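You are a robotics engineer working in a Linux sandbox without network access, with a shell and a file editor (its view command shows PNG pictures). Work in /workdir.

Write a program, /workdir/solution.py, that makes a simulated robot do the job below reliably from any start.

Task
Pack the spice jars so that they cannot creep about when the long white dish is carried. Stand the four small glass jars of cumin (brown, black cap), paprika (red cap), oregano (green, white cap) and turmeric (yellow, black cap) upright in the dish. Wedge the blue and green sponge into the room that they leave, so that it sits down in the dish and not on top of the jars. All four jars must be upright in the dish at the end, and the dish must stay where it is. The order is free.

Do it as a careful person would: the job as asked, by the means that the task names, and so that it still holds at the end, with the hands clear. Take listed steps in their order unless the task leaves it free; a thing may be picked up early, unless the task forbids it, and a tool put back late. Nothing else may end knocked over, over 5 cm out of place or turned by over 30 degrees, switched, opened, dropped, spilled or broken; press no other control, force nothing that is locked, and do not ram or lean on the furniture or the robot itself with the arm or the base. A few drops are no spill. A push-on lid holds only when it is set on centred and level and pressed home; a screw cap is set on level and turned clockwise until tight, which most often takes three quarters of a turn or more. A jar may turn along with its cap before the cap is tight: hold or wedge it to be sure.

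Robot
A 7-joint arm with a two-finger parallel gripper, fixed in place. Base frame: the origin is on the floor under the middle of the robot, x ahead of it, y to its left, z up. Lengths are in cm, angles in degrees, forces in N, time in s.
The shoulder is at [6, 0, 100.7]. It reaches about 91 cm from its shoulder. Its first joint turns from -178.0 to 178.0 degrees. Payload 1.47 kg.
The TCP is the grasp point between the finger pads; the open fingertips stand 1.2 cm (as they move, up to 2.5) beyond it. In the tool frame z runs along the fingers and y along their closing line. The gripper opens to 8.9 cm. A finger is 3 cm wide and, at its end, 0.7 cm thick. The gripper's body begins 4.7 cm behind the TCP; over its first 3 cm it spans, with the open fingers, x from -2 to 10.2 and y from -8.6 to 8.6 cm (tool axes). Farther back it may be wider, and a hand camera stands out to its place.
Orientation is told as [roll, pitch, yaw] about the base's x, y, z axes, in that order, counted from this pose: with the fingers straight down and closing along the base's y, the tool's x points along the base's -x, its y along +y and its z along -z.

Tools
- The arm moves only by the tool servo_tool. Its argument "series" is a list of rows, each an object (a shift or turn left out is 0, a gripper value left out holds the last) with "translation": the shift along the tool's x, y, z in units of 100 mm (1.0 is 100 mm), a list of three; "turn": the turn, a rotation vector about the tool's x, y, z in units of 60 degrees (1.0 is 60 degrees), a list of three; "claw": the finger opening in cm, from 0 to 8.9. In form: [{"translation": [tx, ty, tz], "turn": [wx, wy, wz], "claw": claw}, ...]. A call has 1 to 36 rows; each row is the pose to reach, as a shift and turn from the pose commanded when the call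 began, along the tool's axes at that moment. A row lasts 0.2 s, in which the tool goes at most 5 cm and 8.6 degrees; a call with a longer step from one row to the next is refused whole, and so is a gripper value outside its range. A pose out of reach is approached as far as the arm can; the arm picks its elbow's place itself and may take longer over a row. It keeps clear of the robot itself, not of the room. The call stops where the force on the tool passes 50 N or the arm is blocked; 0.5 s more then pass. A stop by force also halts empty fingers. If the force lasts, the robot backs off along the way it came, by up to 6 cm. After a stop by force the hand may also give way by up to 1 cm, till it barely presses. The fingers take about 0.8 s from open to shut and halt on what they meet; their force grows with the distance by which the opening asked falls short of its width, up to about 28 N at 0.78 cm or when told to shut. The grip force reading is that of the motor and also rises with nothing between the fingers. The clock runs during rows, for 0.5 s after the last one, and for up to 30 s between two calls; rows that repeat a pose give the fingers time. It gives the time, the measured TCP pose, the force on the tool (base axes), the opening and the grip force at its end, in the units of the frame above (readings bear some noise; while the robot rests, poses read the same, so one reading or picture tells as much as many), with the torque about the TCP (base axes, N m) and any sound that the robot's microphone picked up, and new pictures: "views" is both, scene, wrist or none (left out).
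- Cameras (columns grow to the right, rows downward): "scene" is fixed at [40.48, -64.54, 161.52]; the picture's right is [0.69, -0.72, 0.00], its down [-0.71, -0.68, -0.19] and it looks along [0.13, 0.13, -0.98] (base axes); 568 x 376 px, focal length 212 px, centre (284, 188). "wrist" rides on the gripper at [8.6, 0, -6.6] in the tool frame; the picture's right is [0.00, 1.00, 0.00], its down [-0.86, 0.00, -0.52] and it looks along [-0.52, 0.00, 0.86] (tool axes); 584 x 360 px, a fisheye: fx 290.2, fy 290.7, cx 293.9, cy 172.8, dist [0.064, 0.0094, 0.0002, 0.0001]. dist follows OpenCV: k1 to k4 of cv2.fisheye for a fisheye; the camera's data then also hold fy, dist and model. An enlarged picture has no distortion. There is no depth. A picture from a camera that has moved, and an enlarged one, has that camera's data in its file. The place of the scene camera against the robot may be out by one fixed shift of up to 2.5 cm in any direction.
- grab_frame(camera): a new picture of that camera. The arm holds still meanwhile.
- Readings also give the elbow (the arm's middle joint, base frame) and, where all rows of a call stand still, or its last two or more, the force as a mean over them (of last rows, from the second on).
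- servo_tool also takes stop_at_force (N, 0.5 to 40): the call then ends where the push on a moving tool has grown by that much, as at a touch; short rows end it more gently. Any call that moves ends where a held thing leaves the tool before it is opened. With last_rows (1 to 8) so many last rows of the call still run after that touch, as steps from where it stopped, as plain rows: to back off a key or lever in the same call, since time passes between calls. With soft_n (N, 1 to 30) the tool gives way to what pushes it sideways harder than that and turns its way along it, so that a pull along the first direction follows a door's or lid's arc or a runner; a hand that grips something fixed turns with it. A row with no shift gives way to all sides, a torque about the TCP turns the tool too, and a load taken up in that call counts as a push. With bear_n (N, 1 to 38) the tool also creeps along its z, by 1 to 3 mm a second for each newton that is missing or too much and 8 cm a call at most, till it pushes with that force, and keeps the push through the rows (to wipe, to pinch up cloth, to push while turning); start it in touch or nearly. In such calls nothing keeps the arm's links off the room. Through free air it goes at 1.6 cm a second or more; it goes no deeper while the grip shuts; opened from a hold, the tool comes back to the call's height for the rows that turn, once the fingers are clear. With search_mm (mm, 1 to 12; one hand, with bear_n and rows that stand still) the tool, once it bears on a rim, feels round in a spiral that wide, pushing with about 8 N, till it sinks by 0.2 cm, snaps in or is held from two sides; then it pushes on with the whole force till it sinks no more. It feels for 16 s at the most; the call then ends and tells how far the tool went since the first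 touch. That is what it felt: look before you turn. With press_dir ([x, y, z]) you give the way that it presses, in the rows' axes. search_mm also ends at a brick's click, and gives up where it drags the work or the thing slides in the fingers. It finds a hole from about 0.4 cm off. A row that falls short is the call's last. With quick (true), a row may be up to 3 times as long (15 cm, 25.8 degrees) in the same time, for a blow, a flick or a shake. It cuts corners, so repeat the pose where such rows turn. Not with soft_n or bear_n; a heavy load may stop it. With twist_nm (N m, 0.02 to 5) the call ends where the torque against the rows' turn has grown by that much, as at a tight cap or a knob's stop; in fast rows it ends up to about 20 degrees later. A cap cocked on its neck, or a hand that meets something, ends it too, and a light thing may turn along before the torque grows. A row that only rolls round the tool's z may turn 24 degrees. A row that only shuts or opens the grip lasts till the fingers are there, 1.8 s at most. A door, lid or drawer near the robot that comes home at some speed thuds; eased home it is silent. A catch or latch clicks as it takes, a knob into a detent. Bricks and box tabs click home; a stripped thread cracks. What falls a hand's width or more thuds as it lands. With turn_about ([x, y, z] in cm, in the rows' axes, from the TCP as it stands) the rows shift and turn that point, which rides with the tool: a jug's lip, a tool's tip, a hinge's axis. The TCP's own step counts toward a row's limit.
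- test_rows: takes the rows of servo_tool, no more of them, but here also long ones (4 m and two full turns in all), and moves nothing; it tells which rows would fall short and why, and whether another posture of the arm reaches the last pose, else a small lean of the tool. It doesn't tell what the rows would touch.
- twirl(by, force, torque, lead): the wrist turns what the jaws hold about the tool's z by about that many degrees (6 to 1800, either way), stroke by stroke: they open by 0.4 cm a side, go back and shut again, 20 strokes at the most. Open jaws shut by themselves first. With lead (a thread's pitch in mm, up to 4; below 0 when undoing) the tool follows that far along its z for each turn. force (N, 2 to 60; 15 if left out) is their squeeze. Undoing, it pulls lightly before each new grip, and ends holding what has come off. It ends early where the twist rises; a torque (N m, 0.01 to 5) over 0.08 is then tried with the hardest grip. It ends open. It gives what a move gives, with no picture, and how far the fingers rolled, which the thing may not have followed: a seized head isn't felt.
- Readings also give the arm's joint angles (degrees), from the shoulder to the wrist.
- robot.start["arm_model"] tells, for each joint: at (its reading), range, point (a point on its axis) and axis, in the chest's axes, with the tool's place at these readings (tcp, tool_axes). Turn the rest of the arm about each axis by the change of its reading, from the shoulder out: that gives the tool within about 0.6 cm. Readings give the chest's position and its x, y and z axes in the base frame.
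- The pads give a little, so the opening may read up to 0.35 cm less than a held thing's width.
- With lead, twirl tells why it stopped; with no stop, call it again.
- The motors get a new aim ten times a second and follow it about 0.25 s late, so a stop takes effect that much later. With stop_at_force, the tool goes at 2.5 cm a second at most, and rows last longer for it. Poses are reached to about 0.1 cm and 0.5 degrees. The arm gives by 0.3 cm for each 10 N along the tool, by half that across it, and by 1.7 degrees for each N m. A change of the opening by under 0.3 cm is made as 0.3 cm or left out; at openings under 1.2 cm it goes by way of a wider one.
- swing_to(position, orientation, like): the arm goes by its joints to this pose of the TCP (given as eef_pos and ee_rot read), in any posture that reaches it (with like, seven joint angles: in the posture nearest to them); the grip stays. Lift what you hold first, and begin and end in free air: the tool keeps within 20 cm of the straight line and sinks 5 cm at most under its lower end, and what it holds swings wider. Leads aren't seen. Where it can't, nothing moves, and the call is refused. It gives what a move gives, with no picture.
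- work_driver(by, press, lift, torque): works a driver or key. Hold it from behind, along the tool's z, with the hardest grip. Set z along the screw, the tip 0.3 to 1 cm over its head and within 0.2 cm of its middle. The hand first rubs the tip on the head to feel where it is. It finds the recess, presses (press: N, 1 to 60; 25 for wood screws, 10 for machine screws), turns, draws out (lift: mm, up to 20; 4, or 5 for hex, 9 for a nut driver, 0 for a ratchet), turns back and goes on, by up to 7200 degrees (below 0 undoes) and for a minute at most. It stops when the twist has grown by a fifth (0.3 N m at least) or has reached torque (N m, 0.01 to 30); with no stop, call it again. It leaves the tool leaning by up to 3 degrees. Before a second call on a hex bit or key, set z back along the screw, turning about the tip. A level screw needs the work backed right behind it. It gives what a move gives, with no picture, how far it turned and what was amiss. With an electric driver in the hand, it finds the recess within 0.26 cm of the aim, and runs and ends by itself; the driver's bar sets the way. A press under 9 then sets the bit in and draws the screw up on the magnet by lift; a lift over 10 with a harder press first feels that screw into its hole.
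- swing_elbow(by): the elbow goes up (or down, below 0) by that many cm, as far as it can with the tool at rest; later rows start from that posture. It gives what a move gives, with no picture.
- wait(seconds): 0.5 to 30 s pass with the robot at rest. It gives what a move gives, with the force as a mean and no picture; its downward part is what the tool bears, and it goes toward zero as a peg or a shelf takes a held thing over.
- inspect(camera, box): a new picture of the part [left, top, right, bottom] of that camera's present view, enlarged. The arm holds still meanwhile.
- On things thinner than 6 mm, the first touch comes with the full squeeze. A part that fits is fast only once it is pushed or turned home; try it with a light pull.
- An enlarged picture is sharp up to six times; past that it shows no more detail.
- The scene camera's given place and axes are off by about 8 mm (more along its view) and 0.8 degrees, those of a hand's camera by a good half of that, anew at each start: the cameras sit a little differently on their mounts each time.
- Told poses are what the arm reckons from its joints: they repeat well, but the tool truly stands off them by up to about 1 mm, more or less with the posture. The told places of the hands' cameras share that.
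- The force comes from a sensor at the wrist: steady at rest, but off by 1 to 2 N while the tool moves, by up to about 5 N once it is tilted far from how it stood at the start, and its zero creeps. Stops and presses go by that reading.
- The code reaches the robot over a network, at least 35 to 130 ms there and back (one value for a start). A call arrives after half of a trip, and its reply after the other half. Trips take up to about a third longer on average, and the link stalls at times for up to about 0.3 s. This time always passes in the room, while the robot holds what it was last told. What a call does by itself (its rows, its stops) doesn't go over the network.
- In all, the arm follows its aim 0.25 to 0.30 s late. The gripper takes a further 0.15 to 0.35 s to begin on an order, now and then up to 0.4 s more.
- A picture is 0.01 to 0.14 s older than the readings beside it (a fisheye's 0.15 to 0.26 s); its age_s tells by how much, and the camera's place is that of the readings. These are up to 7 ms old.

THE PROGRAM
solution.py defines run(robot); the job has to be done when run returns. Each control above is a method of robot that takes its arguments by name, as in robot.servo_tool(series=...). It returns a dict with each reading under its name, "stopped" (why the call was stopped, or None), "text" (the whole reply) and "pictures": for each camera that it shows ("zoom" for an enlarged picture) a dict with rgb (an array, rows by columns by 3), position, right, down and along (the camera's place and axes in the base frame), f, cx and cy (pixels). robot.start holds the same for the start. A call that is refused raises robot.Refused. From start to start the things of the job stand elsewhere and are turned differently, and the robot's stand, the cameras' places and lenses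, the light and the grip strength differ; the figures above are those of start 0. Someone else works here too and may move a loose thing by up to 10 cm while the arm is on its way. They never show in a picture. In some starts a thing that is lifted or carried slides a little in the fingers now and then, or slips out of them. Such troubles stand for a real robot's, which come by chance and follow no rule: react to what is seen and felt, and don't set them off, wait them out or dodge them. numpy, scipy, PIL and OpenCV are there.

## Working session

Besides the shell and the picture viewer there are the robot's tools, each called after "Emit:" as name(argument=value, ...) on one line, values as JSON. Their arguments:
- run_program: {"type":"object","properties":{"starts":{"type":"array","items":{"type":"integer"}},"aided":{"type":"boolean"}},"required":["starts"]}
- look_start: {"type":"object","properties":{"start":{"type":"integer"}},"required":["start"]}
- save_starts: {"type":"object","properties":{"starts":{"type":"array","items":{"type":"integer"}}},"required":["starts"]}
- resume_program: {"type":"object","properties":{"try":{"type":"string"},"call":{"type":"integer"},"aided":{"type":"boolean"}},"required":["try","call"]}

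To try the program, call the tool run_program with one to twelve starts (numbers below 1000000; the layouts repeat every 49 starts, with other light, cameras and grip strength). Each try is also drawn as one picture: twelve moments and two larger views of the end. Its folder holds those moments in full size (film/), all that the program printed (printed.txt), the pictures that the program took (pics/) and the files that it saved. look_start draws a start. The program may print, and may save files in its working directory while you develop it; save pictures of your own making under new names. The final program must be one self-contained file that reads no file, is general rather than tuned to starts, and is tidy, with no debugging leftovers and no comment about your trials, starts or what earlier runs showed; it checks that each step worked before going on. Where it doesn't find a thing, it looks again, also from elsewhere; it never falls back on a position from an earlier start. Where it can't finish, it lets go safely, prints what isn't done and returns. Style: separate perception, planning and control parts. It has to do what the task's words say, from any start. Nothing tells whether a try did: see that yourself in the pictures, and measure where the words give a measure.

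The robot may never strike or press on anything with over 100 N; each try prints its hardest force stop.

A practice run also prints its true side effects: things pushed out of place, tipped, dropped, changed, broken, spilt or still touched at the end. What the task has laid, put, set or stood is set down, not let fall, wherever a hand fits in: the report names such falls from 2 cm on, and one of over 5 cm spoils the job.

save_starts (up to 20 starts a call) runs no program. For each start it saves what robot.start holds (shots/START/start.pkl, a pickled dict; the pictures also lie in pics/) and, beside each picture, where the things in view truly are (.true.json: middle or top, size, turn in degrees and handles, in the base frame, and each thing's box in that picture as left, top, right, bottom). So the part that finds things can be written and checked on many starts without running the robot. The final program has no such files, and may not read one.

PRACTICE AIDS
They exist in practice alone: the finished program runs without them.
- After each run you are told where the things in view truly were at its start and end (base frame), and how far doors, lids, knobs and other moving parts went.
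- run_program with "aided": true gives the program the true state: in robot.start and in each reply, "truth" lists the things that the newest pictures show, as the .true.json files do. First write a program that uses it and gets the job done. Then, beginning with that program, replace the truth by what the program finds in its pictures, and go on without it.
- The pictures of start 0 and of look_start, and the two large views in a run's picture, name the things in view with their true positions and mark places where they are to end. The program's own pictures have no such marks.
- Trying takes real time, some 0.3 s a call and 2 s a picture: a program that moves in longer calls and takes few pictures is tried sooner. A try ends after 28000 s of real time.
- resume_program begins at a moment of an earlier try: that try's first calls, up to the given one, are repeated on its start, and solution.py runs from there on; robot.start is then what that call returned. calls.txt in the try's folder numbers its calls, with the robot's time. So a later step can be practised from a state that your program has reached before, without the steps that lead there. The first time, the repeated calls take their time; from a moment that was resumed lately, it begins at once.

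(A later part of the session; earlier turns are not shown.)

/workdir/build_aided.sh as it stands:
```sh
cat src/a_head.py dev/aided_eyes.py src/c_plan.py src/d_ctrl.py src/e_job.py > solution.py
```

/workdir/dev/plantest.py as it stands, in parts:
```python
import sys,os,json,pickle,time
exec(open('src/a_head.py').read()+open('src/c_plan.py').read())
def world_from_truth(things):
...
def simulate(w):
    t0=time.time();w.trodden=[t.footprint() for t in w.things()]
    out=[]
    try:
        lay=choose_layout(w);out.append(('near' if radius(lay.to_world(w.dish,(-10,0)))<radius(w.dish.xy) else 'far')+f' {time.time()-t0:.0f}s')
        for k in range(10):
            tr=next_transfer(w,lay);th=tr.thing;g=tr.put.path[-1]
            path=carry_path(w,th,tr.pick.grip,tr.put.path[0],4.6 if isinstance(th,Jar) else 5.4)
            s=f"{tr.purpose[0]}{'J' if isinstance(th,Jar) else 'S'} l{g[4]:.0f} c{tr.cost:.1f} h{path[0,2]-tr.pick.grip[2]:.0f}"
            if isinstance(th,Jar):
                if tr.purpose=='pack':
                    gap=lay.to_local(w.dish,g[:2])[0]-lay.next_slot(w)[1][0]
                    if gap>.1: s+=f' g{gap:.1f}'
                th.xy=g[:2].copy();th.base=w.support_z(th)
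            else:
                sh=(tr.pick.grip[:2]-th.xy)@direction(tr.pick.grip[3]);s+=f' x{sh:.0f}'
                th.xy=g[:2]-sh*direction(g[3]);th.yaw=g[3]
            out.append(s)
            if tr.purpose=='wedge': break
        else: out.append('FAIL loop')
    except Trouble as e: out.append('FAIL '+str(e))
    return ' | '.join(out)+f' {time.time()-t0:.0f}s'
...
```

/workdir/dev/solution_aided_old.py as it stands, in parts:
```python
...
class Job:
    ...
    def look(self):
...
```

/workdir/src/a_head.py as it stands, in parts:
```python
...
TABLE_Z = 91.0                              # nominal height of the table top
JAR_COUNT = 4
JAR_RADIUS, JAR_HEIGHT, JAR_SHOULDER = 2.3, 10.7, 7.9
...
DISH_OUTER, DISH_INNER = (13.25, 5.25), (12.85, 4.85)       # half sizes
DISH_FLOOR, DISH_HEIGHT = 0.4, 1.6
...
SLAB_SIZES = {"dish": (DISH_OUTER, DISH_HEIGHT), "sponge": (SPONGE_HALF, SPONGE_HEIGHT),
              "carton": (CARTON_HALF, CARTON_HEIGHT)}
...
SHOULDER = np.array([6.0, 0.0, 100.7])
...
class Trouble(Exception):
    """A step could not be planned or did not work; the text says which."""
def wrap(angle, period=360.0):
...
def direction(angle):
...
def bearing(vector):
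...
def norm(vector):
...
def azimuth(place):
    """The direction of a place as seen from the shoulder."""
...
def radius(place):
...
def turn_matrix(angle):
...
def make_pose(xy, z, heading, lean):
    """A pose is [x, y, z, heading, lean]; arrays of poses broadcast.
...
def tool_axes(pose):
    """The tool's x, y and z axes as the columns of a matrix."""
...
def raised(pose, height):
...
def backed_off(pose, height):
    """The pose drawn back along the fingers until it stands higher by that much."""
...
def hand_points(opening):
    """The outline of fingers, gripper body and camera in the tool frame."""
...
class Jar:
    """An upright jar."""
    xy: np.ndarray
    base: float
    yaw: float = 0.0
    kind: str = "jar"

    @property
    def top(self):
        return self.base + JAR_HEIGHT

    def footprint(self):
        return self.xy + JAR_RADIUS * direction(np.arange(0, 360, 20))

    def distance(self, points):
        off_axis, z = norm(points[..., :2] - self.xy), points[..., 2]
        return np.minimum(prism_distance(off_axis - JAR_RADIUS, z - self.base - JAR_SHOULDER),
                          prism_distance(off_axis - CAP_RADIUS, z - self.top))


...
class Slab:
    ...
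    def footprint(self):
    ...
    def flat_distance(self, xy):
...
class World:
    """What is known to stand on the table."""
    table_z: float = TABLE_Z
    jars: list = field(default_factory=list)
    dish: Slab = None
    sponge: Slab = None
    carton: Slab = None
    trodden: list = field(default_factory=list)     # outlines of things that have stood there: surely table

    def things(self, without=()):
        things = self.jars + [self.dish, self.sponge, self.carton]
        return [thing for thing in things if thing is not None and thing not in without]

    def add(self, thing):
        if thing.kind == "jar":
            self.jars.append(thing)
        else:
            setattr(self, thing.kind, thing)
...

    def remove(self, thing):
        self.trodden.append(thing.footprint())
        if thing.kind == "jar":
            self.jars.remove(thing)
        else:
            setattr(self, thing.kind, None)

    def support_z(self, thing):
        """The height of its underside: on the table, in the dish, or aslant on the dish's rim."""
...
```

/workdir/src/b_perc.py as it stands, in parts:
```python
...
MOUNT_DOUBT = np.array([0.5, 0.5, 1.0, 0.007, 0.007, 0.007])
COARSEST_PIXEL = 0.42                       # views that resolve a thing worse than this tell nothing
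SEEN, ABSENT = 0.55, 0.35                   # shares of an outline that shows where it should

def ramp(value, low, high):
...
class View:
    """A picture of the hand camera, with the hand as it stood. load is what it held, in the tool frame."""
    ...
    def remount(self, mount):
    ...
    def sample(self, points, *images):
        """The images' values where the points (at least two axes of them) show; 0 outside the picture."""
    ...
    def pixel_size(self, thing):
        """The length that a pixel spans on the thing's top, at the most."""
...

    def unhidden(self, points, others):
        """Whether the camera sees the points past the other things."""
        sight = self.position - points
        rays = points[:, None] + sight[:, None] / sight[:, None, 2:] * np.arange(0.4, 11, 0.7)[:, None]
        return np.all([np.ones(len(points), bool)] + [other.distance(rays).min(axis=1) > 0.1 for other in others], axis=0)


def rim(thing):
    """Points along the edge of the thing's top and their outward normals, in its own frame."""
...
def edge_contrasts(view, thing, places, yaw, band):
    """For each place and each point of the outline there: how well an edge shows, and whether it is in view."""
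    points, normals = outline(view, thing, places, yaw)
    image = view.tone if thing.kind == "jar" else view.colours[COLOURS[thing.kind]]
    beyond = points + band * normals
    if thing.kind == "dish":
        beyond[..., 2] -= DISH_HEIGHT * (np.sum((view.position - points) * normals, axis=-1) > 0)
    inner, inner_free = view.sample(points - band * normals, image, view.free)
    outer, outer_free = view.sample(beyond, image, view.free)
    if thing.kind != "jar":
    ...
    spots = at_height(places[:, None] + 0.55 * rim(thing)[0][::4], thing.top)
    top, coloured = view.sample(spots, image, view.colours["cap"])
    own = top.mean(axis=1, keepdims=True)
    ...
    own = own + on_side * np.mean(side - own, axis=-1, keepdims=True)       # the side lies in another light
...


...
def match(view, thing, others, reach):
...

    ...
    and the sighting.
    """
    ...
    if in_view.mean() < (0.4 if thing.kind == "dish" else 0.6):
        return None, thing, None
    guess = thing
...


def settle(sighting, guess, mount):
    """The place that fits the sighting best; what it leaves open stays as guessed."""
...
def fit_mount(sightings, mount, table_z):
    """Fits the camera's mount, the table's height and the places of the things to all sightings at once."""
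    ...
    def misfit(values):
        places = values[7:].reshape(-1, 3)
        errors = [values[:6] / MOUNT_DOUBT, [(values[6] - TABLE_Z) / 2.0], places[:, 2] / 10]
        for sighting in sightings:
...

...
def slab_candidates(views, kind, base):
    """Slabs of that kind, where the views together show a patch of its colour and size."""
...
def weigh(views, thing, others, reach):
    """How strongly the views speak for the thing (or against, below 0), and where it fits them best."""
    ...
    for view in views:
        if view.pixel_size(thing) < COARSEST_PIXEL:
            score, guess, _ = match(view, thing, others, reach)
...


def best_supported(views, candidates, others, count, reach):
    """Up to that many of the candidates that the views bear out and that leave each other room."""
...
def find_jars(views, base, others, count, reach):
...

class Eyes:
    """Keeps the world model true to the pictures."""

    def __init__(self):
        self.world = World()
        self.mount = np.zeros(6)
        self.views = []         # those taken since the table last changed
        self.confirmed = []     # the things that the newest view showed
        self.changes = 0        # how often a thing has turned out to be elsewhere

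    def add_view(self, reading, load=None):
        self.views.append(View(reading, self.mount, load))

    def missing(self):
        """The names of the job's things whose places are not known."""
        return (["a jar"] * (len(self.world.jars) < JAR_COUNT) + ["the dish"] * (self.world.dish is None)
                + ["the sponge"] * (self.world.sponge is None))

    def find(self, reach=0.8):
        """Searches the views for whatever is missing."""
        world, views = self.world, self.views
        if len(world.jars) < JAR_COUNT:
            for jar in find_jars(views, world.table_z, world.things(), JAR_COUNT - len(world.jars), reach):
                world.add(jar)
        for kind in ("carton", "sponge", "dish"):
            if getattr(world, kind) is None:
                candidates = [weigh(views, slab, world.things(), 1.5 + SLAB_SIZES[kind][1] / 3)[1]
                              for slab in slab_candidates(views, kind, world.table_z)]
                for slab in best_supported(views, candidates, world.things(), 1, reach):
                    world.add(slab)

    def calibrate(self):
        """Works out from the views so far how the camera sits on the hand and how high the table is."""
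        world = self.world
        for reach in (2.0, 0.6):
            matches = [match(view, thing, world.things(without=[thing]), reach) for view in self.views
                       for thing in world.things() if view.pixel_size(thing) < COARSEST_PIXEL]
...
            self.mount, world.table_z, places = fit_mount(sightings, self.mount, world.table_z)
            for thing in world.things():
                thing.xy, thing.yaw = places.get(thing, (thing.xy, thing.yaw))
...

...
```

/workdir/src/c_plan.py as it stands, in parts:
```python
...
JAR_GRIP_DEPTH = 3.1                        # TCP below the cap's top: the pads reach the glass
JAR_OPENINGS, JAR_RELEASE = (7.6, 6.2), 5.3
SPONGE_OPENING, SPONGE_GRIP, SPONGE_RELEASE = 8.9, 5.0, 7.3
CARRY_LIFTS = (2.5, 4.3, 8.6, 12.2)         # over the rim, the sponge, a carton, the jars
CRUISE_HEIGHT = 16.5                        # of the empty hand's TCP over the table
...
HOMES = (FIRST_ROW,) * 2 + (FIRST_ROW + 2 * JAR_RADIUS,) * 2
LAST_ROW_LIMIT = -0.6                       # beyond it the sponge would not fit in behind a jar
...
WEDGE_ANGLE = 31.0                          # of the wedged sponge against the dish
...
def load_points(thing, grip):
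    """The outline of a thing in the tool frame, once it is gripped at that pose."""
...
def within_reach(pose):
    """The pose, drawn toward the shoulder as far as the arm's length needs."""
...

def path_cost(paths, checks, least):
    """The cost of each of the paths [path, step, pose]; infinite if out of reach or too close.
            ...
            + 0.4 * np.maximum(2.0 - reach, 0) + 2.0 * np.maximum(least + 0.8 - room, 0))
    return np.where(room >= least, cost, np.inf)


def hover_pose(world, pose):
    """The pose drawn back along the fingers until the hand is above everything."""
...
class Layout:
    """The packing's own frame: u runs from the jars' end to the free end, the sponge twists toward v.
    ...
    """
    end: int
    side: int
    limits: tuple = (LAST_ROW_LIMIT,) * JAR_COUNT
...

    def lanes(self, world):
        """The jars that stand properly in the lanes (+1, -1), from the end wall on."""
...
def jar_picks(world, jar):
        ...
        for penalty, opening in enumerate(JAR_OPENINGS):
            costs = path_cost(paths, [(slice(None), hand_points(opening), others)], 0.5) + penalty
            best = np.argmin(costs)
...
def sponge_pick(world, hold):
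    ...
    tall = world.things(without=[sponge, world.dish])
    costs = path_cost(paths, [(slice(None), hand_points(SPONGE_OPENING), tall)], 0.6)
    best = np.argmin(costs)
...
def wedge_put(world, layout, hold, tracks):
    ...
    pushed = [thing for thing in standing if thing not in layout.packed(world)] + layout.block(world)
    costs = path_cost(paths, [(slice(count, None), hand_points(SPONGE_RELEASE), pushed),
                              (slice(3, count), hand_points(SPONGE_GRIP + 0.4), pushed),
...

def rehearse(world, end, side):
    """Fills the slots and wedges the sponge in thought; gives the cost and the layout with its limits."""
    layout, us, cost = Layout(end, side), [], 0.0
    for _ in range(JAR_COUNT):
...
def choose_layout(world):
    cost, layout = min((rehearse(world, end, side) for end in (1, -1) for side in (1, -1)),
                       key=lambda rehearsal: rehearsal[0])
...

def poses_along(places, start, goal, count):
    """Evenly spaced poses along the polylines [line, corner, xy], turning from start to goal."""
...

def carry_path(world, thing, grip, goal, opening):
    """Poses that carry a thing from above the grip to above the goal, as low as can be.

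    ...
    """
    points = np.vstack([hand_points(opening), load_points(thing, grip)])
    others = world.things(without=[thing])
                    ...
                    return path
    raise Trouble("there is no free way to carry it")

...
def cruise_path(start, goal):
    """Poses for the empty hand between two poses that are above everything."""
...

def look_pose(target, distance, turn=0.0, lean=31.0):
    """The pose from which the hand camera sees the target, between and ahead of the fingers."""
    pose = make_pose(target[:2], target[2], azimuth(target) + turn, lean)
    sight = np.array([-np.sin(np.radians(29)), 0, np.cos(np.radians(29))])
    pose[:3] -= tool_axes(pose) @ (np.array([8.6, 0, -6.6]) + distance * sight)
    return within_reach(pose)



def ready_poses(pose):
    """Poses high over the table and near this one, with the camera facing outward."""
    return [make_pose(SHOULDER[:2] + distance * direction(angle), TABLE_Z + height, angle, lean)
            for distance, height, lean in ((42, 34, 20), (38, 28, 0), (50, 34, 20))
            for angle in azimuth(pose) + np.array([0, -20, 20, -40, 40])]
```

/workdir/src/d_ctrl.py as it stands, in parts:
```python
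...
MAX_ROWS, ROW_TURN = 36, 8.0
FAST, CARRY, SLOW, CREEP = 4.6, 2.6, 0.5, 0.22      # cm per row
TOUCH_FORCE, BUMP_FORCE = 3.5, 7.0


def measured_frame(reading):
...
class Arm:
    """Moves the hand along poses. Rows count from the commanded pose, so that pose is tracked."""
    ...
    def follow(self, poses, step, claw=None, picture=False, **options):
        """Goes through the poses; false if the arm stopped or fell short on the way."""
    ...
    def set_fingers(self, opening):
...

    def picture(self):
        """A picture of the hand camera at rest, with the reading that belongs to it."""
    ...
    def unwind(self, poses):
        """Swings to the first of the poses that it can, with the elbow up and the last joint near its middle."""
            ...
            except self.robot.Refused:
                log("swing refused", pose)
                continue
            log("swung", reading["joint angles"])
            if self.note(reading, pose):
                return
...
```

View /workdir/tmp/m.png

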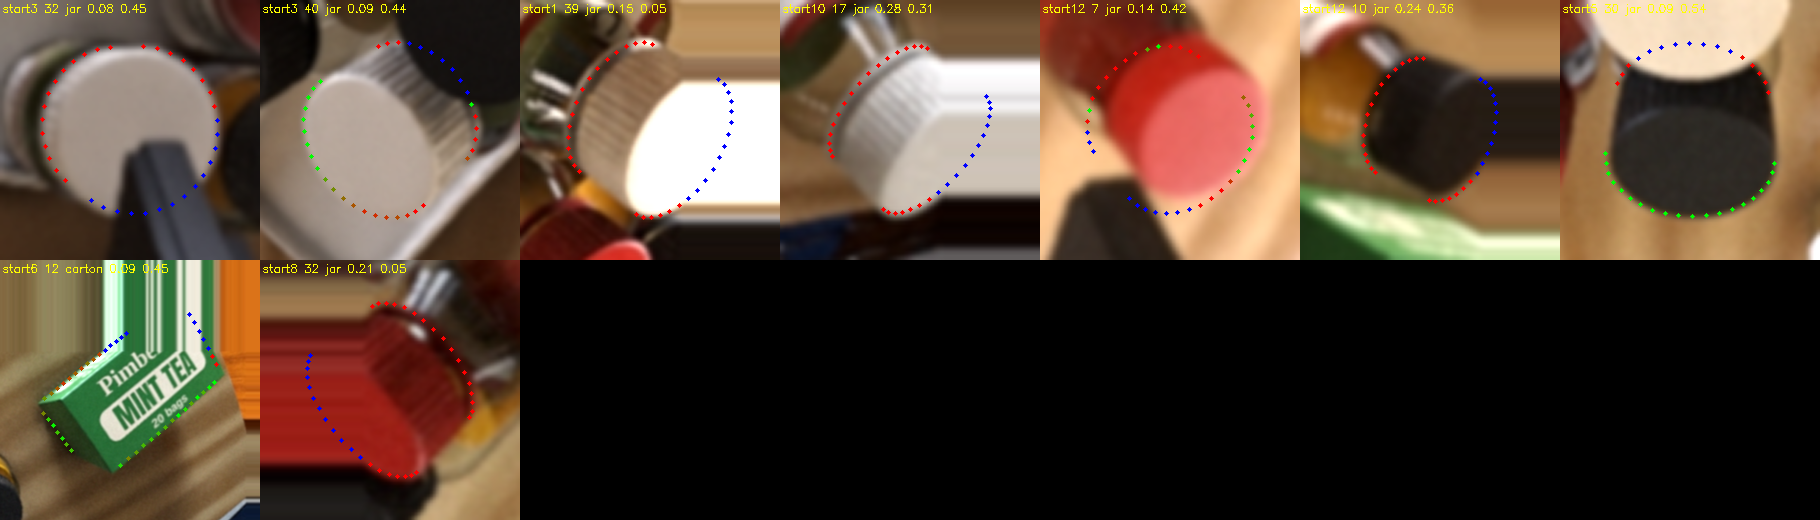

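```bash
cd /workdir && python - <<'E'
s=open('src/b_perc.py').read()
s=s.replace('''    top, coloured = view.sample(spots, image, view.colours["cap"])''','''    top, coloured, top_free = view.sample(spots, image, view.colours["cap"], view.free)''')
s=s.replace('''    return ramp(norm(outer - own) - norm(inner - own), 0, 0.25) * plain[:, None], inner_free * outer_free
''','''    return (ramp(norm(outer - own) - norm(inner - own), 0, 0.25) * plain[:, None],
            inner_free * outer_free * top_free.min(axis=1, keepdims=True))
''')
s=s.replace('''        errors = [values[:6] / MOUNT_DOUBT, [(values[6] - TABLE_Z) / 2.0], places[:, 2] / 10]''','''        errors = [values[:6] / MOUNT_DOUBT, [np.arcsinh((values[6] - TABLE_Z) / 0.02)], places[:, 2] / 10]''')
s=s.replace('''COARSEST_PIXEL = 0.42                       # views that resolve a thing worse than this tell nothing''','''COARSEST_PIXELS = {"jar": 0.42, "dish": 0.42, "sponge": 0.42, "carton": 0.7}           # to tell anything by''')
s=s.replace('''        if view.pixel_size(thing) < COARSEST_PIXEL:''','''        if view.resolves(thing):''')
s=s.replace('''    def unhidden(self''','''    def resolves(self, thing):
        return self.pixel_size(thing) < COARSEST_PIXELS[thing.kind]

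    def unhidden(self''')
a=s.index('class Eyes:')
s=s[:a]+'''class Eyes:
    """Keeps the world model true to the pictures."""

    def __init__(self):
        self.world = World()
        self.mount = np.zeros(6)
        self.calibrated = False
        self.views = []         # those taken since the table last changed
        self.unchecked = []     # things whose places a close view has yet to bear out
        self.doubts = []        # (thing, camera place) of views that did not show a thing
        self.upset = False      # whether the newest view showed something not to be where it was thought

    def see(self, reading, load=None, focus=None):
        """Takes in a picture. load is what the hand holds; focus is a thing that must show well."""
        self.views = self.views[-MAX_VIEWS:] + [View(reading, self.mount, load)]
        self.upset = False
        if self.calibrated:
            for thing in sorted(self.world.things(), key=lambda thing: -thing.top):
                self.track(self.views[-1], thing, SEEN if thing is focus else ABSENT)

    def track(self, view, thing, least):
        """Sharpens the thing's place by the view, or doubts it if it shows less well than that."""
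        coarseness = view.pixel_size(thing) / COARSEST_PIXELS[thing.kind]
        if coarseness > 0.6:
            return
        score, guess, sighting = match(view, thing, self.world.things(without=[thing]), 1.2)
        if score is None:
            return
        if score > SEEN:
            found = settle(sighting, guess, self.mount)
            moved = norm(found.footprint() - thing.footprint()).max() > 0.6 + coarseness
            gain = 1.0 if moved or thing in self.unchecked else ramp(coarseness, 0.5, 0.15)
            thing.xy, thing.yaw = thing.xy + gain * (found.xy - thing.xy), thing.yaw + gain * (found.yaw - thing.yaw)
            thing.base = self.world.support_z(thing)
            self.upset |= moved
            if thing in self.unchecked and coarseness < 0.45 and not moved:
                self.unchecked.remove(thing)
        elif score < least and not any(other is thing and norm(place - view.position) < 2 for other, place in self.doubts):
            self.doubts.append((thing, view.position))
            self.question(thing)
            self.upset = True

    def question(self, thing):
        if thing not in self.unchecked:
            self.unchecked.append(thing)

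    def add(self, thing):
        self.world.add(thing)
        self.question(thing)

    def drop(self, thing, views_kept=0):
        """The thing is no longer where it was, so older views mislead."""
        self.world.remove(thing)
        self.unchecked = [other for other in self.unchecked if other is not thing]
        self.views = self.views[len(self.views) - views_kept:]

    def missing(self):
        """The names of the job's things whose places are not known."""
        return (["a jar"] * (len(self.world.jars) < JAR_COUNT) + ["the dish"] * (self.world.dish is None)
                + ["the sponge"] * (self.world.sponge is None))

    def find(self):
        """Searches the views for whatever is not in the world model, tall things first."""
        world, views, reach = self.world, self.views, 0.8 if self.calibrated else 1.2
        if len(world.jars) < JAR_COUNT:
            for jar in find_jars(views, world.table_z, world.things(), JAR_COUNT - len(world.jars), reach):
                self.add(jar)
        for kind in ("carton", "sponge", "dish"):
            if getattr(world, kind) is None:
                candidates = [weigh(views, slab, world.things(), 1.5 + SLAB_SIZES[kind][1] / 3)[1]
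                              for slab in slab_candidates(views, kind, world.table_z)]
                for slab in best_supported(views, candidates, world.things(), 1, reach):
                    self.add(slab)

    def calibrate(self):
        """Works out from the views so far how the camera sits on the hand and how high the table is."""
        world = self.world
        for reach in (2.0, 0.6):
            matches = [match(view, thing, world.things(without=[thing]), reach)
                       for view in self.views for thing in world.things() if view.resolves(thing)]
            sightings = [sighting for score, _, sighting in matches if score and score > SEEN and len(sighting.rays) > 8]
            self.mount, world.table_z, places = fit_mount(sightings, self.mount, world.table_z)
            for thing in world.things():
                thing.xy, thing.yaw = places.get(thing, (thing.xy, thing.yaw))
                thing.base = world.support_z(thing)
            for view in self.views:
                view.remount(self.mount)
        self.calibrated = True
'''
s=s.replace('''SEEN, ABSENT = 0.55''','''MAX_VIEWS = 24
SEEN, ABSENT = 0.55''')
open('src/b_perc.py','w').write(s)

s=open('src/a_head.py').read()
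s=s.replace('''    trodden: list = field(default_factory=list)     # outlines of things that have stood there: surely table
''','''    trodden: list = field(default_factory=list)     # outlines of things that have stood there: surely table
    mishaps: list = field(default_factory=list)     # hand poses at which a step has failed
''')
s=s.replace('''    def remove(self, thing):
        self.trodden.append(thing.footprint())
''','''    def remove(self, thing):
''')
open('src/a_head.py','w').write(s)

s=open('src/c_plan.py').read()
s=s.replace("SPONGE_OPENING, SPONGE_GRIP, SPONGE_RELEASE = 8.9, 5.0, 7.3","SPONGE_OPENING, SPONGE_GRIP = 8.9, 5.0")
s=s.replace("hand_points(SPONGE_RELEASE)","hand_points(SPONGE_OPENING)")
s=s.replace("CARRY_LIFTS = (2.5, 4.3,","CARRY_LIFTS = (3.2, 4.3,")
s=s.replace("def path_cost(paths, checks, least):","def path_cost(world, paths, checks, least):").replace("= path_cost(","= path_cost(world, ")
s=s.replace('''    return np.where(room >= least, cost, np.inf)
''','''    for mishap in world.mishaps:
        cost += 3.0 * (norm(wrap(paths - mishap) / [2, 2, 2, 20, 8]) < 1).any(axis=-1)
    return np.where(room >= least, cost, np.inf)
''')
old=s[s.index("    end: int\n"):s.index("    def lanes(self")]
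s=s.replace(old,'''    heading: float      # of u, roughly
    side: int
    limits: tuple = (LAST_ROW_LIMIT,) * JAR_COUNT

    def yaw(self, dish):
        return self.heading + wrap(dish.yaw - self.heading, 180)

    def to_world(self, dish, uv):
        return dish.xy + (np.asarray(uv) * [1, self.side]) @ turn_matrix(self.yaw(dish)).T

    def to_local(self, dish, xy):
        return (xy - dish.xy) @ turn_matrix(self.yaw(dish)) * [1, self.side]

''')
s=s.replace("def rehearse(world, end, side):","def rehearse(world, heading, side):").replace("Layout(end, side","Layout(heading, side")
s=s.replace("rehearse(world, end, side) for end in (1, -1) for side in (1, -1))","rehearse(world, world.dish.yaw + turn, side) for turn in (0, 180) for side in (1, -1))")
a=s.index("def look_pose(")
s=s[:a]+'''def look_pose(target, distance, turn=0.0, lean=31.0):
    """The pose from which the hand camera sees the target, between and ahead of the fingers."""
    pose = make_pose(target[:2], target[2], azimuth(target) + turn, lean)
    sight = np.array([-np.sin(np.radians(29)), 0, np.cos(np.radians(29))])
    pose[:3] -= tool_axes(pose) @ (np.array([8.6, 0, -6.6]) + distance * sight)
    return within_reach(pose)


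def close_looks(xy, z, distance):
    """Poses that see a place from above and then from either side."""
    target, outward_lean = np.append(xy, z), np.interp(radius(xy), [62, 90], [31, 55])
    return [look_pose(target, distance, turn, lean) for turn, lean in ((0, outward_lean), (80, 16), (-80, 16))]


def calibration_looks(world):
    """Poses that see the same things from different sides, near and far."""
    poses = [] if world.dish is None else close_looks(world.dish.xy, world.dish.top, 32.0)
    if world.jars:
        jar = min(world.jars[:3], key=lambda jar: abs(radius(jar.xy) - 45))
        grips = [make_pose(jar.xy, jar.top - JAR_GRIP_DEPTH, azimuth(jar.xy) + turn, lean)
                 for turn, lean in ((-110, 0), (0, 0), (0, 40), (110, 0))]
        poses += [within_reach(hover_pose(world, grip)) for grip in grips]
    return poses


def sweeps(pose):
    """Rounds of poses that together see all within the arm's reach, beginning on this pose's side."""
    side = -1 if azimuth(pose) > 0 else 1
    for count, ring, distance, lean in ((5, 50, 60, 46), (6, 64, 50, 48), (5, 40, 46, 31)):
        angles = side * 36.0 * (np.arange(count) - (count - 1) / 2)
        yield [look_pose(np.append(SHOULDER[:2] + ring * direction(angle), TABLE_Z), distance, lean=lean)
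               for angle in angles]
        side = -side


def ready_poses(pose):
    """Poses high over the table and near this one, with the camera facing outward."""
    return [make_pose(SHOULDER[:2] + distance * direction(angle), TABLE_Z + height, angle, lean)
            for distance, height, lean in ((42, 34, 20), (38, 28, 0), (50, 34, 20))
            for angle in azimuth(pose) + np.array([0, -20, 20, -40, 40])]
'''
s=s.replace('''def poses_along(''','''def is_wedged(world, layout):
    """Whether the jars stand at home and the sponge is jammed between the walls, right behind them."""
    packed, sponge = layout.packed(world), world.sponge
    if len(packed) < JAR_COUNT:
        return False
    us = np.sort([layout.to_local(world.dish, jar.xy)[0] for jar in packed])
    gaps = np.sort([sponge.flat_distance(jar.xy) - JAR_RADIUS for jar in packed])
    twist = abs(wrap(sponge.yaw - world.dish.yaw, 180))
    return bool((us - HOMES).max() < 0.7 and gaps[1] < 0.5 and abs(twist - WEDGE_ANGLE) < 7
                and abs(layout.to_local(world.dish, sponge.xy)[1]) < 0.7)


def carried(thing, grip, pose):
    """The thing, gripped at one pose, as it stands once the hand is at the other."""
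    turn = pose[3] - grip[3]
    return replace(thing, xy=pose[:2] + turn_matrix(turn) @ (thing.xy - grip[:2]), yaw=thing.yaw + turn)


def rim_distance(dish, thing):
    """How far the thing's foot keeps from the dish's wall, inside or outside; below 0 if it is over it."""
    distances = dish.flat_distance(thing.footprint())
    return max(distances.min(), DISH_INNER[0] - DISH_OUTER[0] - distances.max())


def carry_stages(world, thing, grip, path):
    """Splits the path where the grip is checked: so often that a slipped jar cannot drag the dish far."""
    stages, start = [], 0
    for index in range(1, len(path)):
        room = rim_distance(world.dish, carried(thing, grip, path[start])) if thing.kind == "jar" else np.inf
        if index == len(path) - 1 or norm(path[index + 1, :2] - path[start, :2]) > np.clip(room + 1.3, 1.6, 12):
            stages.append(path[start + 1:index + 1])
            start = index
    return stages


def poses_along(''')
open('src/c_plan.py','w').write(s)

s=open('src/d_ctrl.py').read()
s=s.replace('''                log("swing refused", pose)
''','').replace('''            log("swung", reading["joint angles"])
''','')
s=s.replace('''    @property
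    def support(self):
        """The upward force on the tool."""
        return self.reading["ft_force"][2]
''','''    def holds(self, thing):
        """Whether the fingers have the sponge, or the jar by its glass."""
        if thing.kind == "jar":
            return abs(self.gap - 2 * JAR_RADIUS + 0.05) < 0.3
        return self.is_loaded() and self.gap < SPONGE_GRIP + 1.0

    def is_loaded(self):
        """Whether anything is between the fingers."""
        return self.gap > 3.0 and self.reading["finger_force"] > 1.5
''')
s=s.replace('''    def picture(self):''','''    def feel_down(self, lowest):
        """Lowers the hand until it meets something, to that height at most; true if it did."""
        self.follow([raised(self.pose, lowest - self.pose[2])], CREEP, stop_at_force=TOUCH_FORCE)
        return bool(self.reading["stopped"])

    def picture(self):''')
open('src/d_ctrl.py','w').write(s)
E
cat >> src/d_ctrl.py <<'E'


class Scout:
    """Takes the hand camera, with the hand empty, to where it has to look."""

    def __init__(self, arm, eyes):
        self.arm, self.eyes, self.world = arm, eyes, eyes.world

    def look_from(self, goal, claw=SPONGE_OPENING, focus=None):
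        """Goes over everything to the goal and looks; false if the arm did not get all the way."""
        for last_try in (False, True):
            start = hover_pose(self.world, self.arm.pose)
            reached = self.arm.follow([start, *cruise_path(start, goal)], FAST, claw, picture=True)
            if reached or last_try or norm(self.arm.pose[:3] - goal[:3]) < 8:
                break
            self.arm.follow([raised(self.arm.pose, 6.0)], CARRY)
            self.arm.unwind(ready_poses(goal))
        self.eyes.see(self.arm.picture(), focus=focus)
        return reached

    def survey(self):
        """Finds the things and calibrates the camera on them."""
        self.arm.follow([raised(self.arm.pose, 8.0)], FAST)
        self.arm.unwind(ready_poses(self.arm.pose))
        for poses in sweeps(self.arm.pose):
            for pose in poses:
                self.look_from(pose)
            self.eyes.find()
            if self.world.dish and self.world.jars:
                break
        else:
            raise Trouble(f"{' and '.join(self.eyes.missing())} cannot be found")
        for pose in calibration_looks(self.world):
            self.look_from(pose)
        self.eyes.calibrate()
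        self.eyes.find()
        self.make_sure()
        self.eyes.find()
        self.world.trodden += [thing.footprint() for thing in self.world.things() if thing not in self.eyes.unchecked]

    def bears_out(self, thing):
        """Whether a close look shows the thing where it is thought to be."""
        for pose in close_looks(thing.xy, thing.top, 30.0):
            self.look_from(pose, focus=thing)
            if thing not in self.eyes.unchecked:
                return True
        return False

    def make_sure(self):
        """Looks until all things are found and their places are borne out."""
        eyes = self.eyes
        search = [pose for poses in sweeps(self.arm.pose) for pose in poses]
        for _ in range(MAX_LOOKS):
            if eyes.unchecked:
                thing = min(eyes.unchecked, key=lambda thing: norm(thing.xy - self.arm.pose[:2]))
                if self.bears_out(thing):
                    continue
                eyes.drop(thing, views_kept=3)
                search = close_looks(thing.xy, self.world.table_z, 48.0) + search
            elif not eyes.missing():
                return
            elif search:
                self.look_from(search.pop(0))
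            else:
                break
            eyes.find()
        raise Trouble(f"{' and '.join(eyes.missing()) or 'one of the things'} cannot be found")


class Mishap(Exception):
    """A step of a transfer went wrong in a way that can be made good."""


class Porter:
    """Carries out transfers and checks each step of them."""

    def __init__(self, arm, eyes, scout):
        self.arm, self.eyes, self.scout, self.world = arm, eyes, scout, eyes.world
        self.thing = None       # the thing in the hand, as it stood when it was gripped
        self.grip = None        # the pose at which that was
        self.trail = []         # the poses that it has been carried through

    def move(self, transfer):
        """Moves the thing; after a mishap it is left standing somewhere safe. The hand ends empty."""
        try:
            route = self.take(transfer)
            self.carry(route)
            self.set_down(transfer.put.path)
        except Mishap as mishap:
            print(f"Moving the {transfer.thing.kind}: {mishap}; trying anew.")
            self.set_aside()
        self.let_go()

    def fail_at(self, pose, text):
        """The mishap; later plans will avoid that pose."""
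        self.world.mishaps.append(pose)
        return Mishap(text)

    def take(self, transfer):
        """Looks at the thing from right above, grips it and gives the route to carry it along."""
        arm, thing, pick = self.arm, transfer.thing, transfer.pick
        planned = replace(thing)
        if not self.scout.look_from(hover_pose(self.world, pick.grip), pick.opening, focus=thing):
            raise self.fail_at(pick.grip, "the hand did not get over it")
        if self.eyes.upset:
            raise Mishap("something is not where it was")
        grip = grip_following(pick.grip, planned, thing)
        route = carry_path(self.world, thing, grip, transfer.put.path[0])
        if route is None:
            raise self.fail_at(pick.grip, "there is no free way to carry it")
        self.eyes.question(thing)
        if not arm.follow([hover_pose(self.world, grip), grip], SLOW, stop_at_force=BUMP_FORCE):
            raise self.fail_at(pick.grip, "the hand was stopped on its way down")
        self.eyes.drop(thing)
        self.thing, self.grip, self.trail = thing, grip, [route[0]]
        arm.set_fingers(0.0 if thing.kind == "jar" else SPONGE_GRIP)
        if not arm.holds(thing):
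            raise Mishap("the fingers did not get hold of it")
        return route

    def carry(self, route):
        for index, stage in enumerate([route[:1]] + carry_stages(self.world, self.thing, self.grip, route)):
            reached = self.arm.follow(stage, CARRY if index else LIFT)
            self.trail += [pose for pose in stage if reached]
            if not self.arm.holds(self.thing):
                raise Mishap("it slipped")
            if not reached:
                raise self.fail_at(stage[-1], "the arm was stopped")
        self.eyes.see(self.arm.picture(), load=load_points(self.thing, self.grip))
        if self.eyes.upset:
            self.go_back(len(self.trail))
            raise Mishap("something is not where it was")

    def set_down(self, path):
        """Lowers the load at the path's first pose and slides it along, just clear of its support."""
        arm = self.arm
        if arm.pose[2] > path[0, 2] + CARRY_LIFTS[0]:
            arm.follow([raised(path[0], CARRY_LIFTS[0] - 0.4)], SLOW, stop_at_force=TOUCH_FORCE)
        touched = arm.reading["stopped"] or arm.feel_down(path[0, 2] - 0.8)
        height = arm.pose[2] - path[0, 2]
        if not arm.holds(self.thing):
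            raise Mishap("it slipped")
        if not touched or height > MAX_SAG:
            raise self.fail_at(path[0], "it did not come down on the ground")
        if len(path) > 1:
            slide = raised(path, height + (0.15 if self.thing.kind == "jar" else 0.03))
            arm.follow(slide[:1], CREEP)
            arm.follow(slide, SLIDE, stop_at_force=2 * BUMP_FORCE)
            arm.feel_down(arm.pose[2] - 1.0)

    def go_back(self, count):
        """Retraces that many poses of the trail, high enough for a load that has sagged."""
        back, self.trail = self.trail[::-1][:count], self.trail[:max(len(self.trail) - count + 1, 1)]
        height = 0.0 if self.arm.holds(self.thing) else DISH_HEIGHT + 0.8
        self.arm.follow(raised(np.array(back[:1]), height), LIFT)
        self.arm.follow(raised(np.array(back), height), CARRY)

    def set_aside(self):
        """Sets whatever is in the fingers down at the last place of its trail that is clear of the dish's rim."""
        if self.thing is None or not self.arm.is_loaded():
            return
        rooms = [rim_distance(self.world.dish, carried(self.thing, self.grip, pose)) for pose in self.trail[::-1]]
        count = next((index for index, room in enumerate(rooms) if room > 1.0), len(rooms) - 1)
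        if count > 0:
            self.go_back(count + 1)
        if self.arm.is_loaded():
            self.arm.feel_down(self.grip[2] - self.thing.base + self.world.table_z - 0.8)

    def let_go(self):
        """Opens the fingers and draws the hand back above everything."""
        arm, thing = self.arm, self.thing
        if thing is not None:
            self.eyes.add(carried(thing, self.grip, arm.pose))
            self.thing = None
            arm.set_fingers(JAR_RELEASE if thing.kind == "jar" else SPONGE_OPENING)
            arm.follow([backed_off(arm.pose, 2.6)], LIFT, picture=thing.kind == "sponge")
            if thing.kind == "sponge":
                self.eyes.see(arm.picture())
        arm.follow([hover_pose(self.world, arm.pose)], CARRY)
E
cat > src/e_job.py <<'E'

# =============================================================================
# The job
# =============================================================================

MAX_TRANSFERS, MAX_WEDGINGS = 30, 4


class Job:
    def __init__(self, robot):
        self.eyes = Eyes()
        self.world = self.eyes.world
        arm = Arm(robot)
        self.scout = Scout(arm, self.eyes)
        self.porter = Porter(arm, self.eyes, self.scout)
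        self.layout = None

    def packed(self):
        return self.layout.packed(self.world) if self.layout and self.world.dish else []

    def inspect_dish(self, count):
        """Looks at the packed part of the dish from that many sides."""
        dish = self.world.dish
        for pose in close_looks(self.layout.to_world(dish, (-3.0, 0.0)), dish.top, 34.0)[:count]:
            self.scout.look_from(pose)

    def do(self):
        self.scout.survey()
        wedgings = 0
        for _ in range(MAX_TRANSFERS):
            self.scout.make_sure()
            if not self.packed():
                self.layout = choose_layout(self.world)
            if is_wedged(self.world, self.layout):
                return
            if wedgings == MAX_WEDGINGS:
                raise Trouble("the sponge does not stay tight against the jars")
            transfer = next_transfer(self.world, self.layout)
            if self.porter.move(transfer) and transfer.purpose != "relay":
                wedgings += transfer.purpose == "wedge"
                self.inspect_dish(3 if transfer.purpose == "wedge" else 1)
        raise Trouble("too many steps have gone wrong")


def run(robot):
    job = Job(robot)
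    try:
        job.do()
        print("Done: the four jars stand in the dish and the sponge is wedged in behind them.")
    except (Trouble, robot.Refused) as trouble:
        print(f"Not done: {trouble}. {len(job.packed())} of {JAR_COUNT} jars are packed and the sponge is not wedged.")
        job.porter.set_aside()
        job.porter.let_go()
E
python - <<'E'
s=open('/workdir/src/d_ctrl.py').read()
s=s.replace('''FAST, CARRY, SLOW, CREEP = 4.6, 2.6, 0.5, 0.22      # cm per row
TOUCH_FORCE, BUMP_FORCE = 3.5, 7.0
''','''FAST, CARRY, LIFT, SLOW, SLIDE, CREEP = 4.6, 2.6, 1.0, 0.5, 0.3, 0.22       # cm per row
TOUCH_FORCE, BUMP_FORCE = 3.5, 7.0
MAX_SAG = 0.9           # of a load in the fingers; a touch higher up may be the dish's rim
MAX_LOOKS = 40
''')
s=s.replace('''        """Moves the thing; after a mishap it is left standing somewhere safe. The hand ends empty."""
        try:
            route = self.take(transfer)
            self.carry(route)
            self.set_down(transfer.put.path)
        except Mishap as mishap:
            print(f"Moving the {transfer.thing.kind}: {mishap}; trying anew.")
            self.set_aside()
        self.let_go()
''','''        """Moves the thing, or after a mishap leaves it somewhere safe and gives false. The hand ends empty."""
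        try:
            self.carry(self.take(transfer))
            self.set_down(transfer.put.path)
            done = True
        except Mishap as mishap:
            print(f"Moving the {transfer.thing.kind}: {mishap}; trying anew.")
            self.set_aside()
            done = False
        self.let_go()
        return done
''')
open('/workdir/src/d_ctrl.py','w').write(s)
s=open('/workdir/src/c_plan.py').read()
s=s.replace("def carry_path(world, thing, grip, goal, opening):","def carry_path(world, thing, grip, goal):")
s=s.replace('''"""Poses that carry a thing from above the grip to above the goal, as low as can be.''','''"""Poses that carry a thing from above the grip to above the goal, as low as can be; or None.''')
s=s.replace('''    points = np.vstack([hand_points(opening), load_points(thing, grip)])''','''    opening = 2 * JAR_RADIUS if thing.kind == "jar" else SPONGE_GRIP + 0.4
    points = np.vstack([hand_points(opening), load_points(thing, grip)])''')
s=s.replace('''    raise Trouble("there is no free way to carry it")''','''    return None''')
s=s.replace('''def rim_distance(''','''def grip_following(grip, planned, thing):
    """The grip, planned for a thing's earlier place, moved along with it."""
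    turn = thing.yaw - planned.yaw if thing.kind != "jar" else 0.0
    xy = thing.xy + turn_matrix(turn) @ (grip[:2] - planned.xy)
    return make_pose(xy, grip[2] + thing.base - planned.base, grip[3] + turn, grip[4])


def rim_distance(''')
open('/workdir/src/c_plan.py','w').write(s)
E
cat > dev/wrap.py <<'E'


# ---- dev wrapper -------------------------------------------------------------
import pickle, time, traceback
np.set_printoptions(precision=2, suppress=True, linewidth=200)
LOG = open('dev.log', 'w'); REC = []
def log(*a): print(*a, file=LOG, flush=True)
def _syaw(t):
    c=np.array(t['corners'])[:,:2];e=[c[1]-c[0]+c[2]-c[3],c[2]-c[1]+c[3]-c[0]]
    return float(bearing(max(e,key=norm)))
_KIND={'spice jar':'jar','dish of apple slices':'dish','tea box':'carton','sponge':'sponge'}
def _errs(w,truth):
    o=[]
    for t in w.things():
        c=[u for u in truth if 'centre' in u and _KIND.get(u['name'])==t.kind]
        if not c: continue
        u=min(c,key=lambda u:norm(np.array(u['centre'][:2])-t.xy));d=norm(np.array(u['centre'][:2])-t.xy)
        if t.kind=='jar' and d>3.5: continue
        o.append(f"{t.kind[0]}{d:.2f}"+('' if t.kind=='jar' else f"/{wrap((_syaw(u) if t.kind=='sponge' else u['yaw'])-t.yaw,180):.1f}")+(f"T{u['tilt']}" if t.kind=='jar' and u.get('tilt',0)>3 else ''))
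    return ' '.join(o)
class _Proxy:
    def __init__(s,r): s._r=r;s.n=0
    def __getattr__(s,k):
        v=getattr(s._r,k)
        if k in('start','Refused'): return v
        def f(**kw):
            try: r=v(**kw)
            except s._r.Refused as e: log('REFUSED',k,str(e)[:200]);raise
            s.n+=1
            log(f"  #{s.n} t{r['clock']:.0f} {k[:5]} n{len(kw.get('series',[]))} p{r['eef_pos']} g{r['finger_gap']} gf{r['finger_force']} F{r['ft_force']} e{r['elbow'][2]:.0f}",(r['stopped'] or '')[:110],r.get('sound') or r.get('sounds') or '')
            return r
        return f
_see=Eyes.see
def _see2(s,reading,load=None,focus=None):
    t0=time.process_time();s._sc=[]
    _see(s,reading,load,focus)
    REC.append({**{k:reading.get(k) for k in('pictures','truth','eef_pos','ee_rot','finger_gap','clock','joint angles','ft_force')},'held':'NoneType' if load is None else 'x','load':load,'calibrated':s.calibrated})
    tr=reading.get('truth') or []
    log(f'see {len(REC)-1}',_errs(s.world,tr),'| unch',[t.kind[0] for t in s.unchecked],'UPSET'*bool(s.upset),' '.join(s._sc),f'{time.process_time()-t0:.1f}s')
    if load is not None:
        pos,ax=measured_frame(reading)
        for u in tr:
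            if 'centre' in u and u['name'] in('spice jar','sponge') and norm(np.array(u['centre'])-pos)<4.3:
                log('   INHAND',u['name'],(np.array(u['centre'])-pos)@ax,'dz',round(u['centre'][2]-pos[2],2),'tilt',u.get('tilt'),round(wrap(_syaw(u)-bearing(ax[:,1])-90,180),1) if u['name']=='sponge' else '')
Eyes.see=_see2
_track=Eyes.track;_match=match
def _track2(s,view,thing,least):
    global match
    def m(*a):
        r=_match(*a)
        if r[0] is not None: s._sc.append(f'{thing.kind[0]}:{r[0]:.2f}')
        return r
    match=m
    try: _track(s,view,thing,least)
    finally: match=_match
Eyes.track=_track2
def _after(cls,name,fn):
    old=getattr(cls,name)
    def new(s,*a,**k):
        r=old(s,*a,**k);fn(s,r,*a);return r
    setattr(cls,name,new)
_after(Eyes,'find',lambda s,r:log('FIND',[(t.kind,t.xy.round(1).tolist()) for t in s.world.things()]))
_after(Eyes,'calibrate',lambda s,r:log('CAL',s.mount[:3],np.degrees(s.mount[3:]),round(s.world.table_z,2),_errs(s.world,[u for x in REC for u in x['truth'] or []])))
_after(Eyes,'drop',lambda s,r,t,*a:log('drop',t.kind,t.xy))
_next=next_transfer
def next_transfer(w,l):
    t0=time.process_time();t=_next(w,l)
    log('==',t.purpose,t.thing.kind,t.pick.grip.round(1),'->',t.put.path[-1].round(1),f'cost {t.cost:.1f} {time.process_time()-t0:.1f}s');return t
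_wedged=is_wedged
def is_wedged(w,l):
    r=_wedged(w,l)
    log('STATE',[l.to_local(w.dish,j.xy).round(2).tolist() for j in w.jars if w.dish.flat_distance(j.xy)<0],'dish',w.dish.xy,round(w.dish.yaw,1),
        (l.to_local(w.dish,w.sponge.xy),round(wrap(w.sponge.yaw-w.dish.yaw,180),1),np.sort([w.sponge.flat_distance(j.xy)-JAR_RADIUS for j in w.jars])[:2]) if w.dish.flat_distance(w.sponge.xy)<0 else '',r);return r
_print=print
def print(*a,**k):
    _print(*a,**k)
    if not k: _print('>>>',*a,file=LOG,flush=True)
_run=run
def run(robot):
    try: _run(_Proxy(robot))
    except Exception: log(traceback.format_exc());raise
    finally: pickle.dump(REC,open('record.pkl','wb'))
E
cat > build.sh <<'E'
cd /workdir; cat src/a_head.py src/b_perc.py src/c_plan.py src/d_ctrl.py src/e_job.py > solution.py
[ "$1" = dev ] && cat dev/wrap.py >> solution.py
python -m py_compile solution.py
E
sed -i 's/tr.put.path\[0\],4.6 if isinstance(th,Jar) else 5.4)/tr.put.path[0])/' dev/plantest.py
sh build.sh dev; df -h /workdir | tail -1; du -sh runs; (python dev/plantest.py $(seq 0 19) > tmp/p1.txt & python dev/plantest.py $(seq 20 31) $(seq 33 39) > tmp/p2.txt; wait); cat tmp/p1.txt tmp/p2.txt
```

```text
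/dev/vda        252G  2.1G   80G   3% /
650M	runs
0 near 8s | pJ l12 c2.4 h3 | pJ l12 c2.5 h3 | pJ l0 c0.5 h3 | pJ l0 c3.1 h4 g1.2 | wS l0 c2.7 h3 x2 11s
1 near 9s | pJ l6 c1.6 h3 | pJ l0 c0.2 h3 | pJ l0 c0.5 h3 | pJ l0 c3.2 h3 g1.8 | wS l0 c2.7 h3 x2 13s
2 FAIL the hand cannot work at either end of the dish 7s
3 near 7s | pJ l0 c0.0 h3 | pJ l0 c0.1 h3 | pJ l0 c0.7 h4 | pJ l0 c3.5 h3 g1.2 | wS l0 c2.5 h3 x2 11s
4 near 7s | pJ l24 c4.0 h3 | pJ l6 c1.3 h3 | pJ l0 c0.6 h3 | pJ l0 c3.2 h3 g1.2 | wS l0 c2.2 h3 x2 10s
5 near 8s | pJ l36 c6.2 h3 | pJ l12 c2.5 h3 | pJ l0 c1.0 h3 | pJ l6 c4.6 h4 g1.2 | wS l0 c2.6 h3 x2 10s
6 near 7s | pJ l12 c2.5 h3 | pJ l0 c0.6 h3 | pJ l0 c0.2 h3 | pJ l0 c3.1 h3 g1.8 | wS l0 c1.8 h3 x2 11s
7 far 8s | pJ l0 c0.0 h3 | pJ l0 c0.3 h3 | pJ l0 c0.4 h3 | pJ l0 c3.0 h3 g1.8 | wS l0 c2.7 h3 x2 11s
8 near 7s | pJ l0 c0.0 h3 | pJ l0 c0.6 h3 | pJ l0 c0.0 h3 | pJ l0 c3.4 h3 g1.8 | wS l0 c1.9 h3 x2 11s
9 far 8s | pJ l36 c6.0 h3 | pJ l24 c9.0 h3 g2.4 | pJ l18 c8.5 h3 g3.0 | pJ l12 c7.2 h3 g2.4 | wS l24 c6.0 h3 x-2 12s
10 near 8s | pJ l6 c1.0 h3 | pJ l0 c0.6 h3 | pJ l0 c0.0 h3 | pJ l0 c3.3 h3 g1.8 | wS l0 c1.9 h3 x2 12s
11 near 7s | pJ l12 c2.0 h3 | pJ l6 c2.2 h3 | pJ l0 c0.0 h3 | pJ l0 c3.3 h3 g1.2 | wS l0 c1.5 h3 x2 10s
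12 near 8s | pJ l24 c4.2 h3 | pJ l0 c0.3 h3 | pJ l0 c0.3 h3 | pJ l0 c3.0 h3 g1.2 | wS l0 c2.2 h3 x2 11s
13 near 7s | pJ l6 c1.4 h3 | pJ l0 c0.9 h3 | pJ l0 c0.0 h3 | pJ l0 c3.3 h3 g1.8 | wS l0 c1.4 h3 x2 11s
14 near 8s | pJ l0 c0.0 h3 | pJ l0 c0.4 h3 | pJ l0 c0.3 h3 | pJ l0 c3.2 h3 g1.2 | wS l0 c1.7 h3 x2 11s
15 far 9s | pJ l18 c3.3 h3 | pJ l18 c5.1 h3 | pJ l12 c4.2 h3 g0.6 | pJ l18 c9.9 h3 g3.6 | wS l-12 c4.5 h3 x2 13s
16 near 7s | pJ l0 c0.1 h3 | pJ l6 c1.5 h9 | pJ l0 c0.7 h3 | pJ l6 c4.9 h4 g1.2 | wS l0 c2.9 h3 x2 11s
17 near 8s | pJ l12 c2.6 h3 | pJ l6 c1.4 h3 | pJ l0 c0.5 h3 | pJ l0 c3.6 h3 g1.2 | wS l0 c2.6 h3 x2 11s
18 near 8s | pJ l12 c2.0 h3 | pJ l0 c0.3 h3 | pJ l0 c0.3 h3 | pJ l0 c3.0 h3 g1.2 | wS l0 c1.8 h3 x2 12s
19 near 7s | pJ l6 c1.0 h3 | pJ l0 c0.4 h3 | pJ l0 c0.2 h3 | pJ l0 c3.2 h3 g1.2 | wS l0 c2.3 h3 x2 11s
20 near 7s | pJ l6 c1.0 h3 | pJ l0 c0.5 h3 | pJ l0 c0.0 h3 | pJ l0 c3.3 h3 g1.2 | wS l0 c1.4 h3 x2 10s
21 far 8s | pJ l30 c5.0 h3 | pJ l24 c10.0 h3 g3.6 | pJ l18 c7.2 h3 g2.4 | pJ l12 c5.5 h3 g1.8 | wS l12 c4.7 h3 x-2 11s
22 near 8s | pJ l0 c0.0 h3 | pJ l0 c0.6 h3 | pJ l0 c0.0 h3 | pJ l0 c3.3 h3 g1.8 | wS l0 c1.7 h3 x2 11s
23 near 7s | pJ l0 c0.6 h3 | pJ l0 c0.5 h3 | pJ l0 c0.1 h3 | pJ l0 c3.1 h3 g1.8 | wS l0 c2.1 h3 x2 11s
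24 far 7s | pJ l0 c0.0 h3 | pJ l0 c0.0 h3 | pJ l0 c0.8 h4 | pJ l0 c3.4 h3 g1.8 | wS l0 c2.0 h3 x2 11s
25 near 8s | pJ l0 c0.0 h3 | pJ l0 c0.6 h3 | pJ l0 c0.0 h3 | pJ l0 c3.4 h3 g1.2 | wS l0 c1.9 h3 x2 12s
26 near 8s | pJ l0 c0.0 h3 | pJ l0 c0.6 h3 | pJ l0 c0.0 h3 | pJ l0 c3.2 h3 g1.8 | wS l0 c1.8 h3 x2 11s
27 far 7s | pJ l24 c4.0 h3 | pJ l18 c6.6 h3 g1.8 | pJ l18 c5.5 h3 g1.2 | pJ l6 c4.4 h3 g1.8 | wS l0 c3.8 h3 x2 10s
28 far 8s | pJ l36 c6.0 h3 | pJ l24 c9.0 h3 g2.4 | pJ l18 c8.5 h3 g3.0 | pJ l12 c7.3 h3 g2.4 | wS l24 c5.8 h3 x-2 12s
29 far 7s | pJ l24 c4.6 h3 | pJ l24 c10.0 h3 g3.6 | pJ l18 c6.9 h3 g1.8 | pJ l12 c5.0 h3 g1.8 | wS l12 c4.3 h3 x-2 10s
30 near 7s | pJ l0 c0.0 h3 | pJ l0 c0.1 h3 | pJ l0 c0.6 h3 | pJ l0 c3.5 h3 g1.8 | wS l0 c1.7 h3 x2 10s
31 far 7s | pJ l0 c0.0 h3 | pJ l0 c0.7 h3 | pJ l0 c0.6 h3 | pJ l0 c3.2 h3 g1.8 | wS l0 c2.2 h3 x2 11s
33 far 9s | pJ l24 c4.0 h3 | pJ l24 c5.8 h4 | pJ l12 c4.3 h3 g0.6 | pJ l18 c9.8 h4 g3.6 | wS l18 c4.4 h3 x-2 13s
34 far 8s | pJ l18 c3.5 h3 | pJ l18 c8.2 h3 g3.0 | pJ l12 c5.0 h3 g1.2 | pJ l6 c3.4 h3 g1.2 | wS l12 c4.6 h3 x-2 11s
35 near 8s | pJ l0 c0.1 h3 | pJ l0 c0.2 h3 | pJ l0 c0.5 h3 | pJ l0 c3.0 h3 g1.8 | wS l0 c3.7 h3 x1 12s
36 near 7s | pJ l6 c1.3 h3 | pJ l0 c0.2 h3 | pJ l0 c0.4 h3 | pJ l0 c3.1 h3 g1.2 | wS l0 c1.9 h3 x2 10s
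37 near 7s | pJ l0 c0.0 h3 | pJ l0 c0.5 h3 | pJ l0 c0.2 h3 | pJ l0 c3.1 h3 g1.8 | wS l0 c1.6 h3 x2 11s
38 FAIL the hand cannot work at either end of the dish 7s
39 near 9s | pJ l0 c0.0 h3 | pJ l0 c0.6 h3 | pJ l0 c0.0 h3 | pJ l0 c3.3 h3 g1.2 | wS l0 c1.4 h12 x2 14s
```

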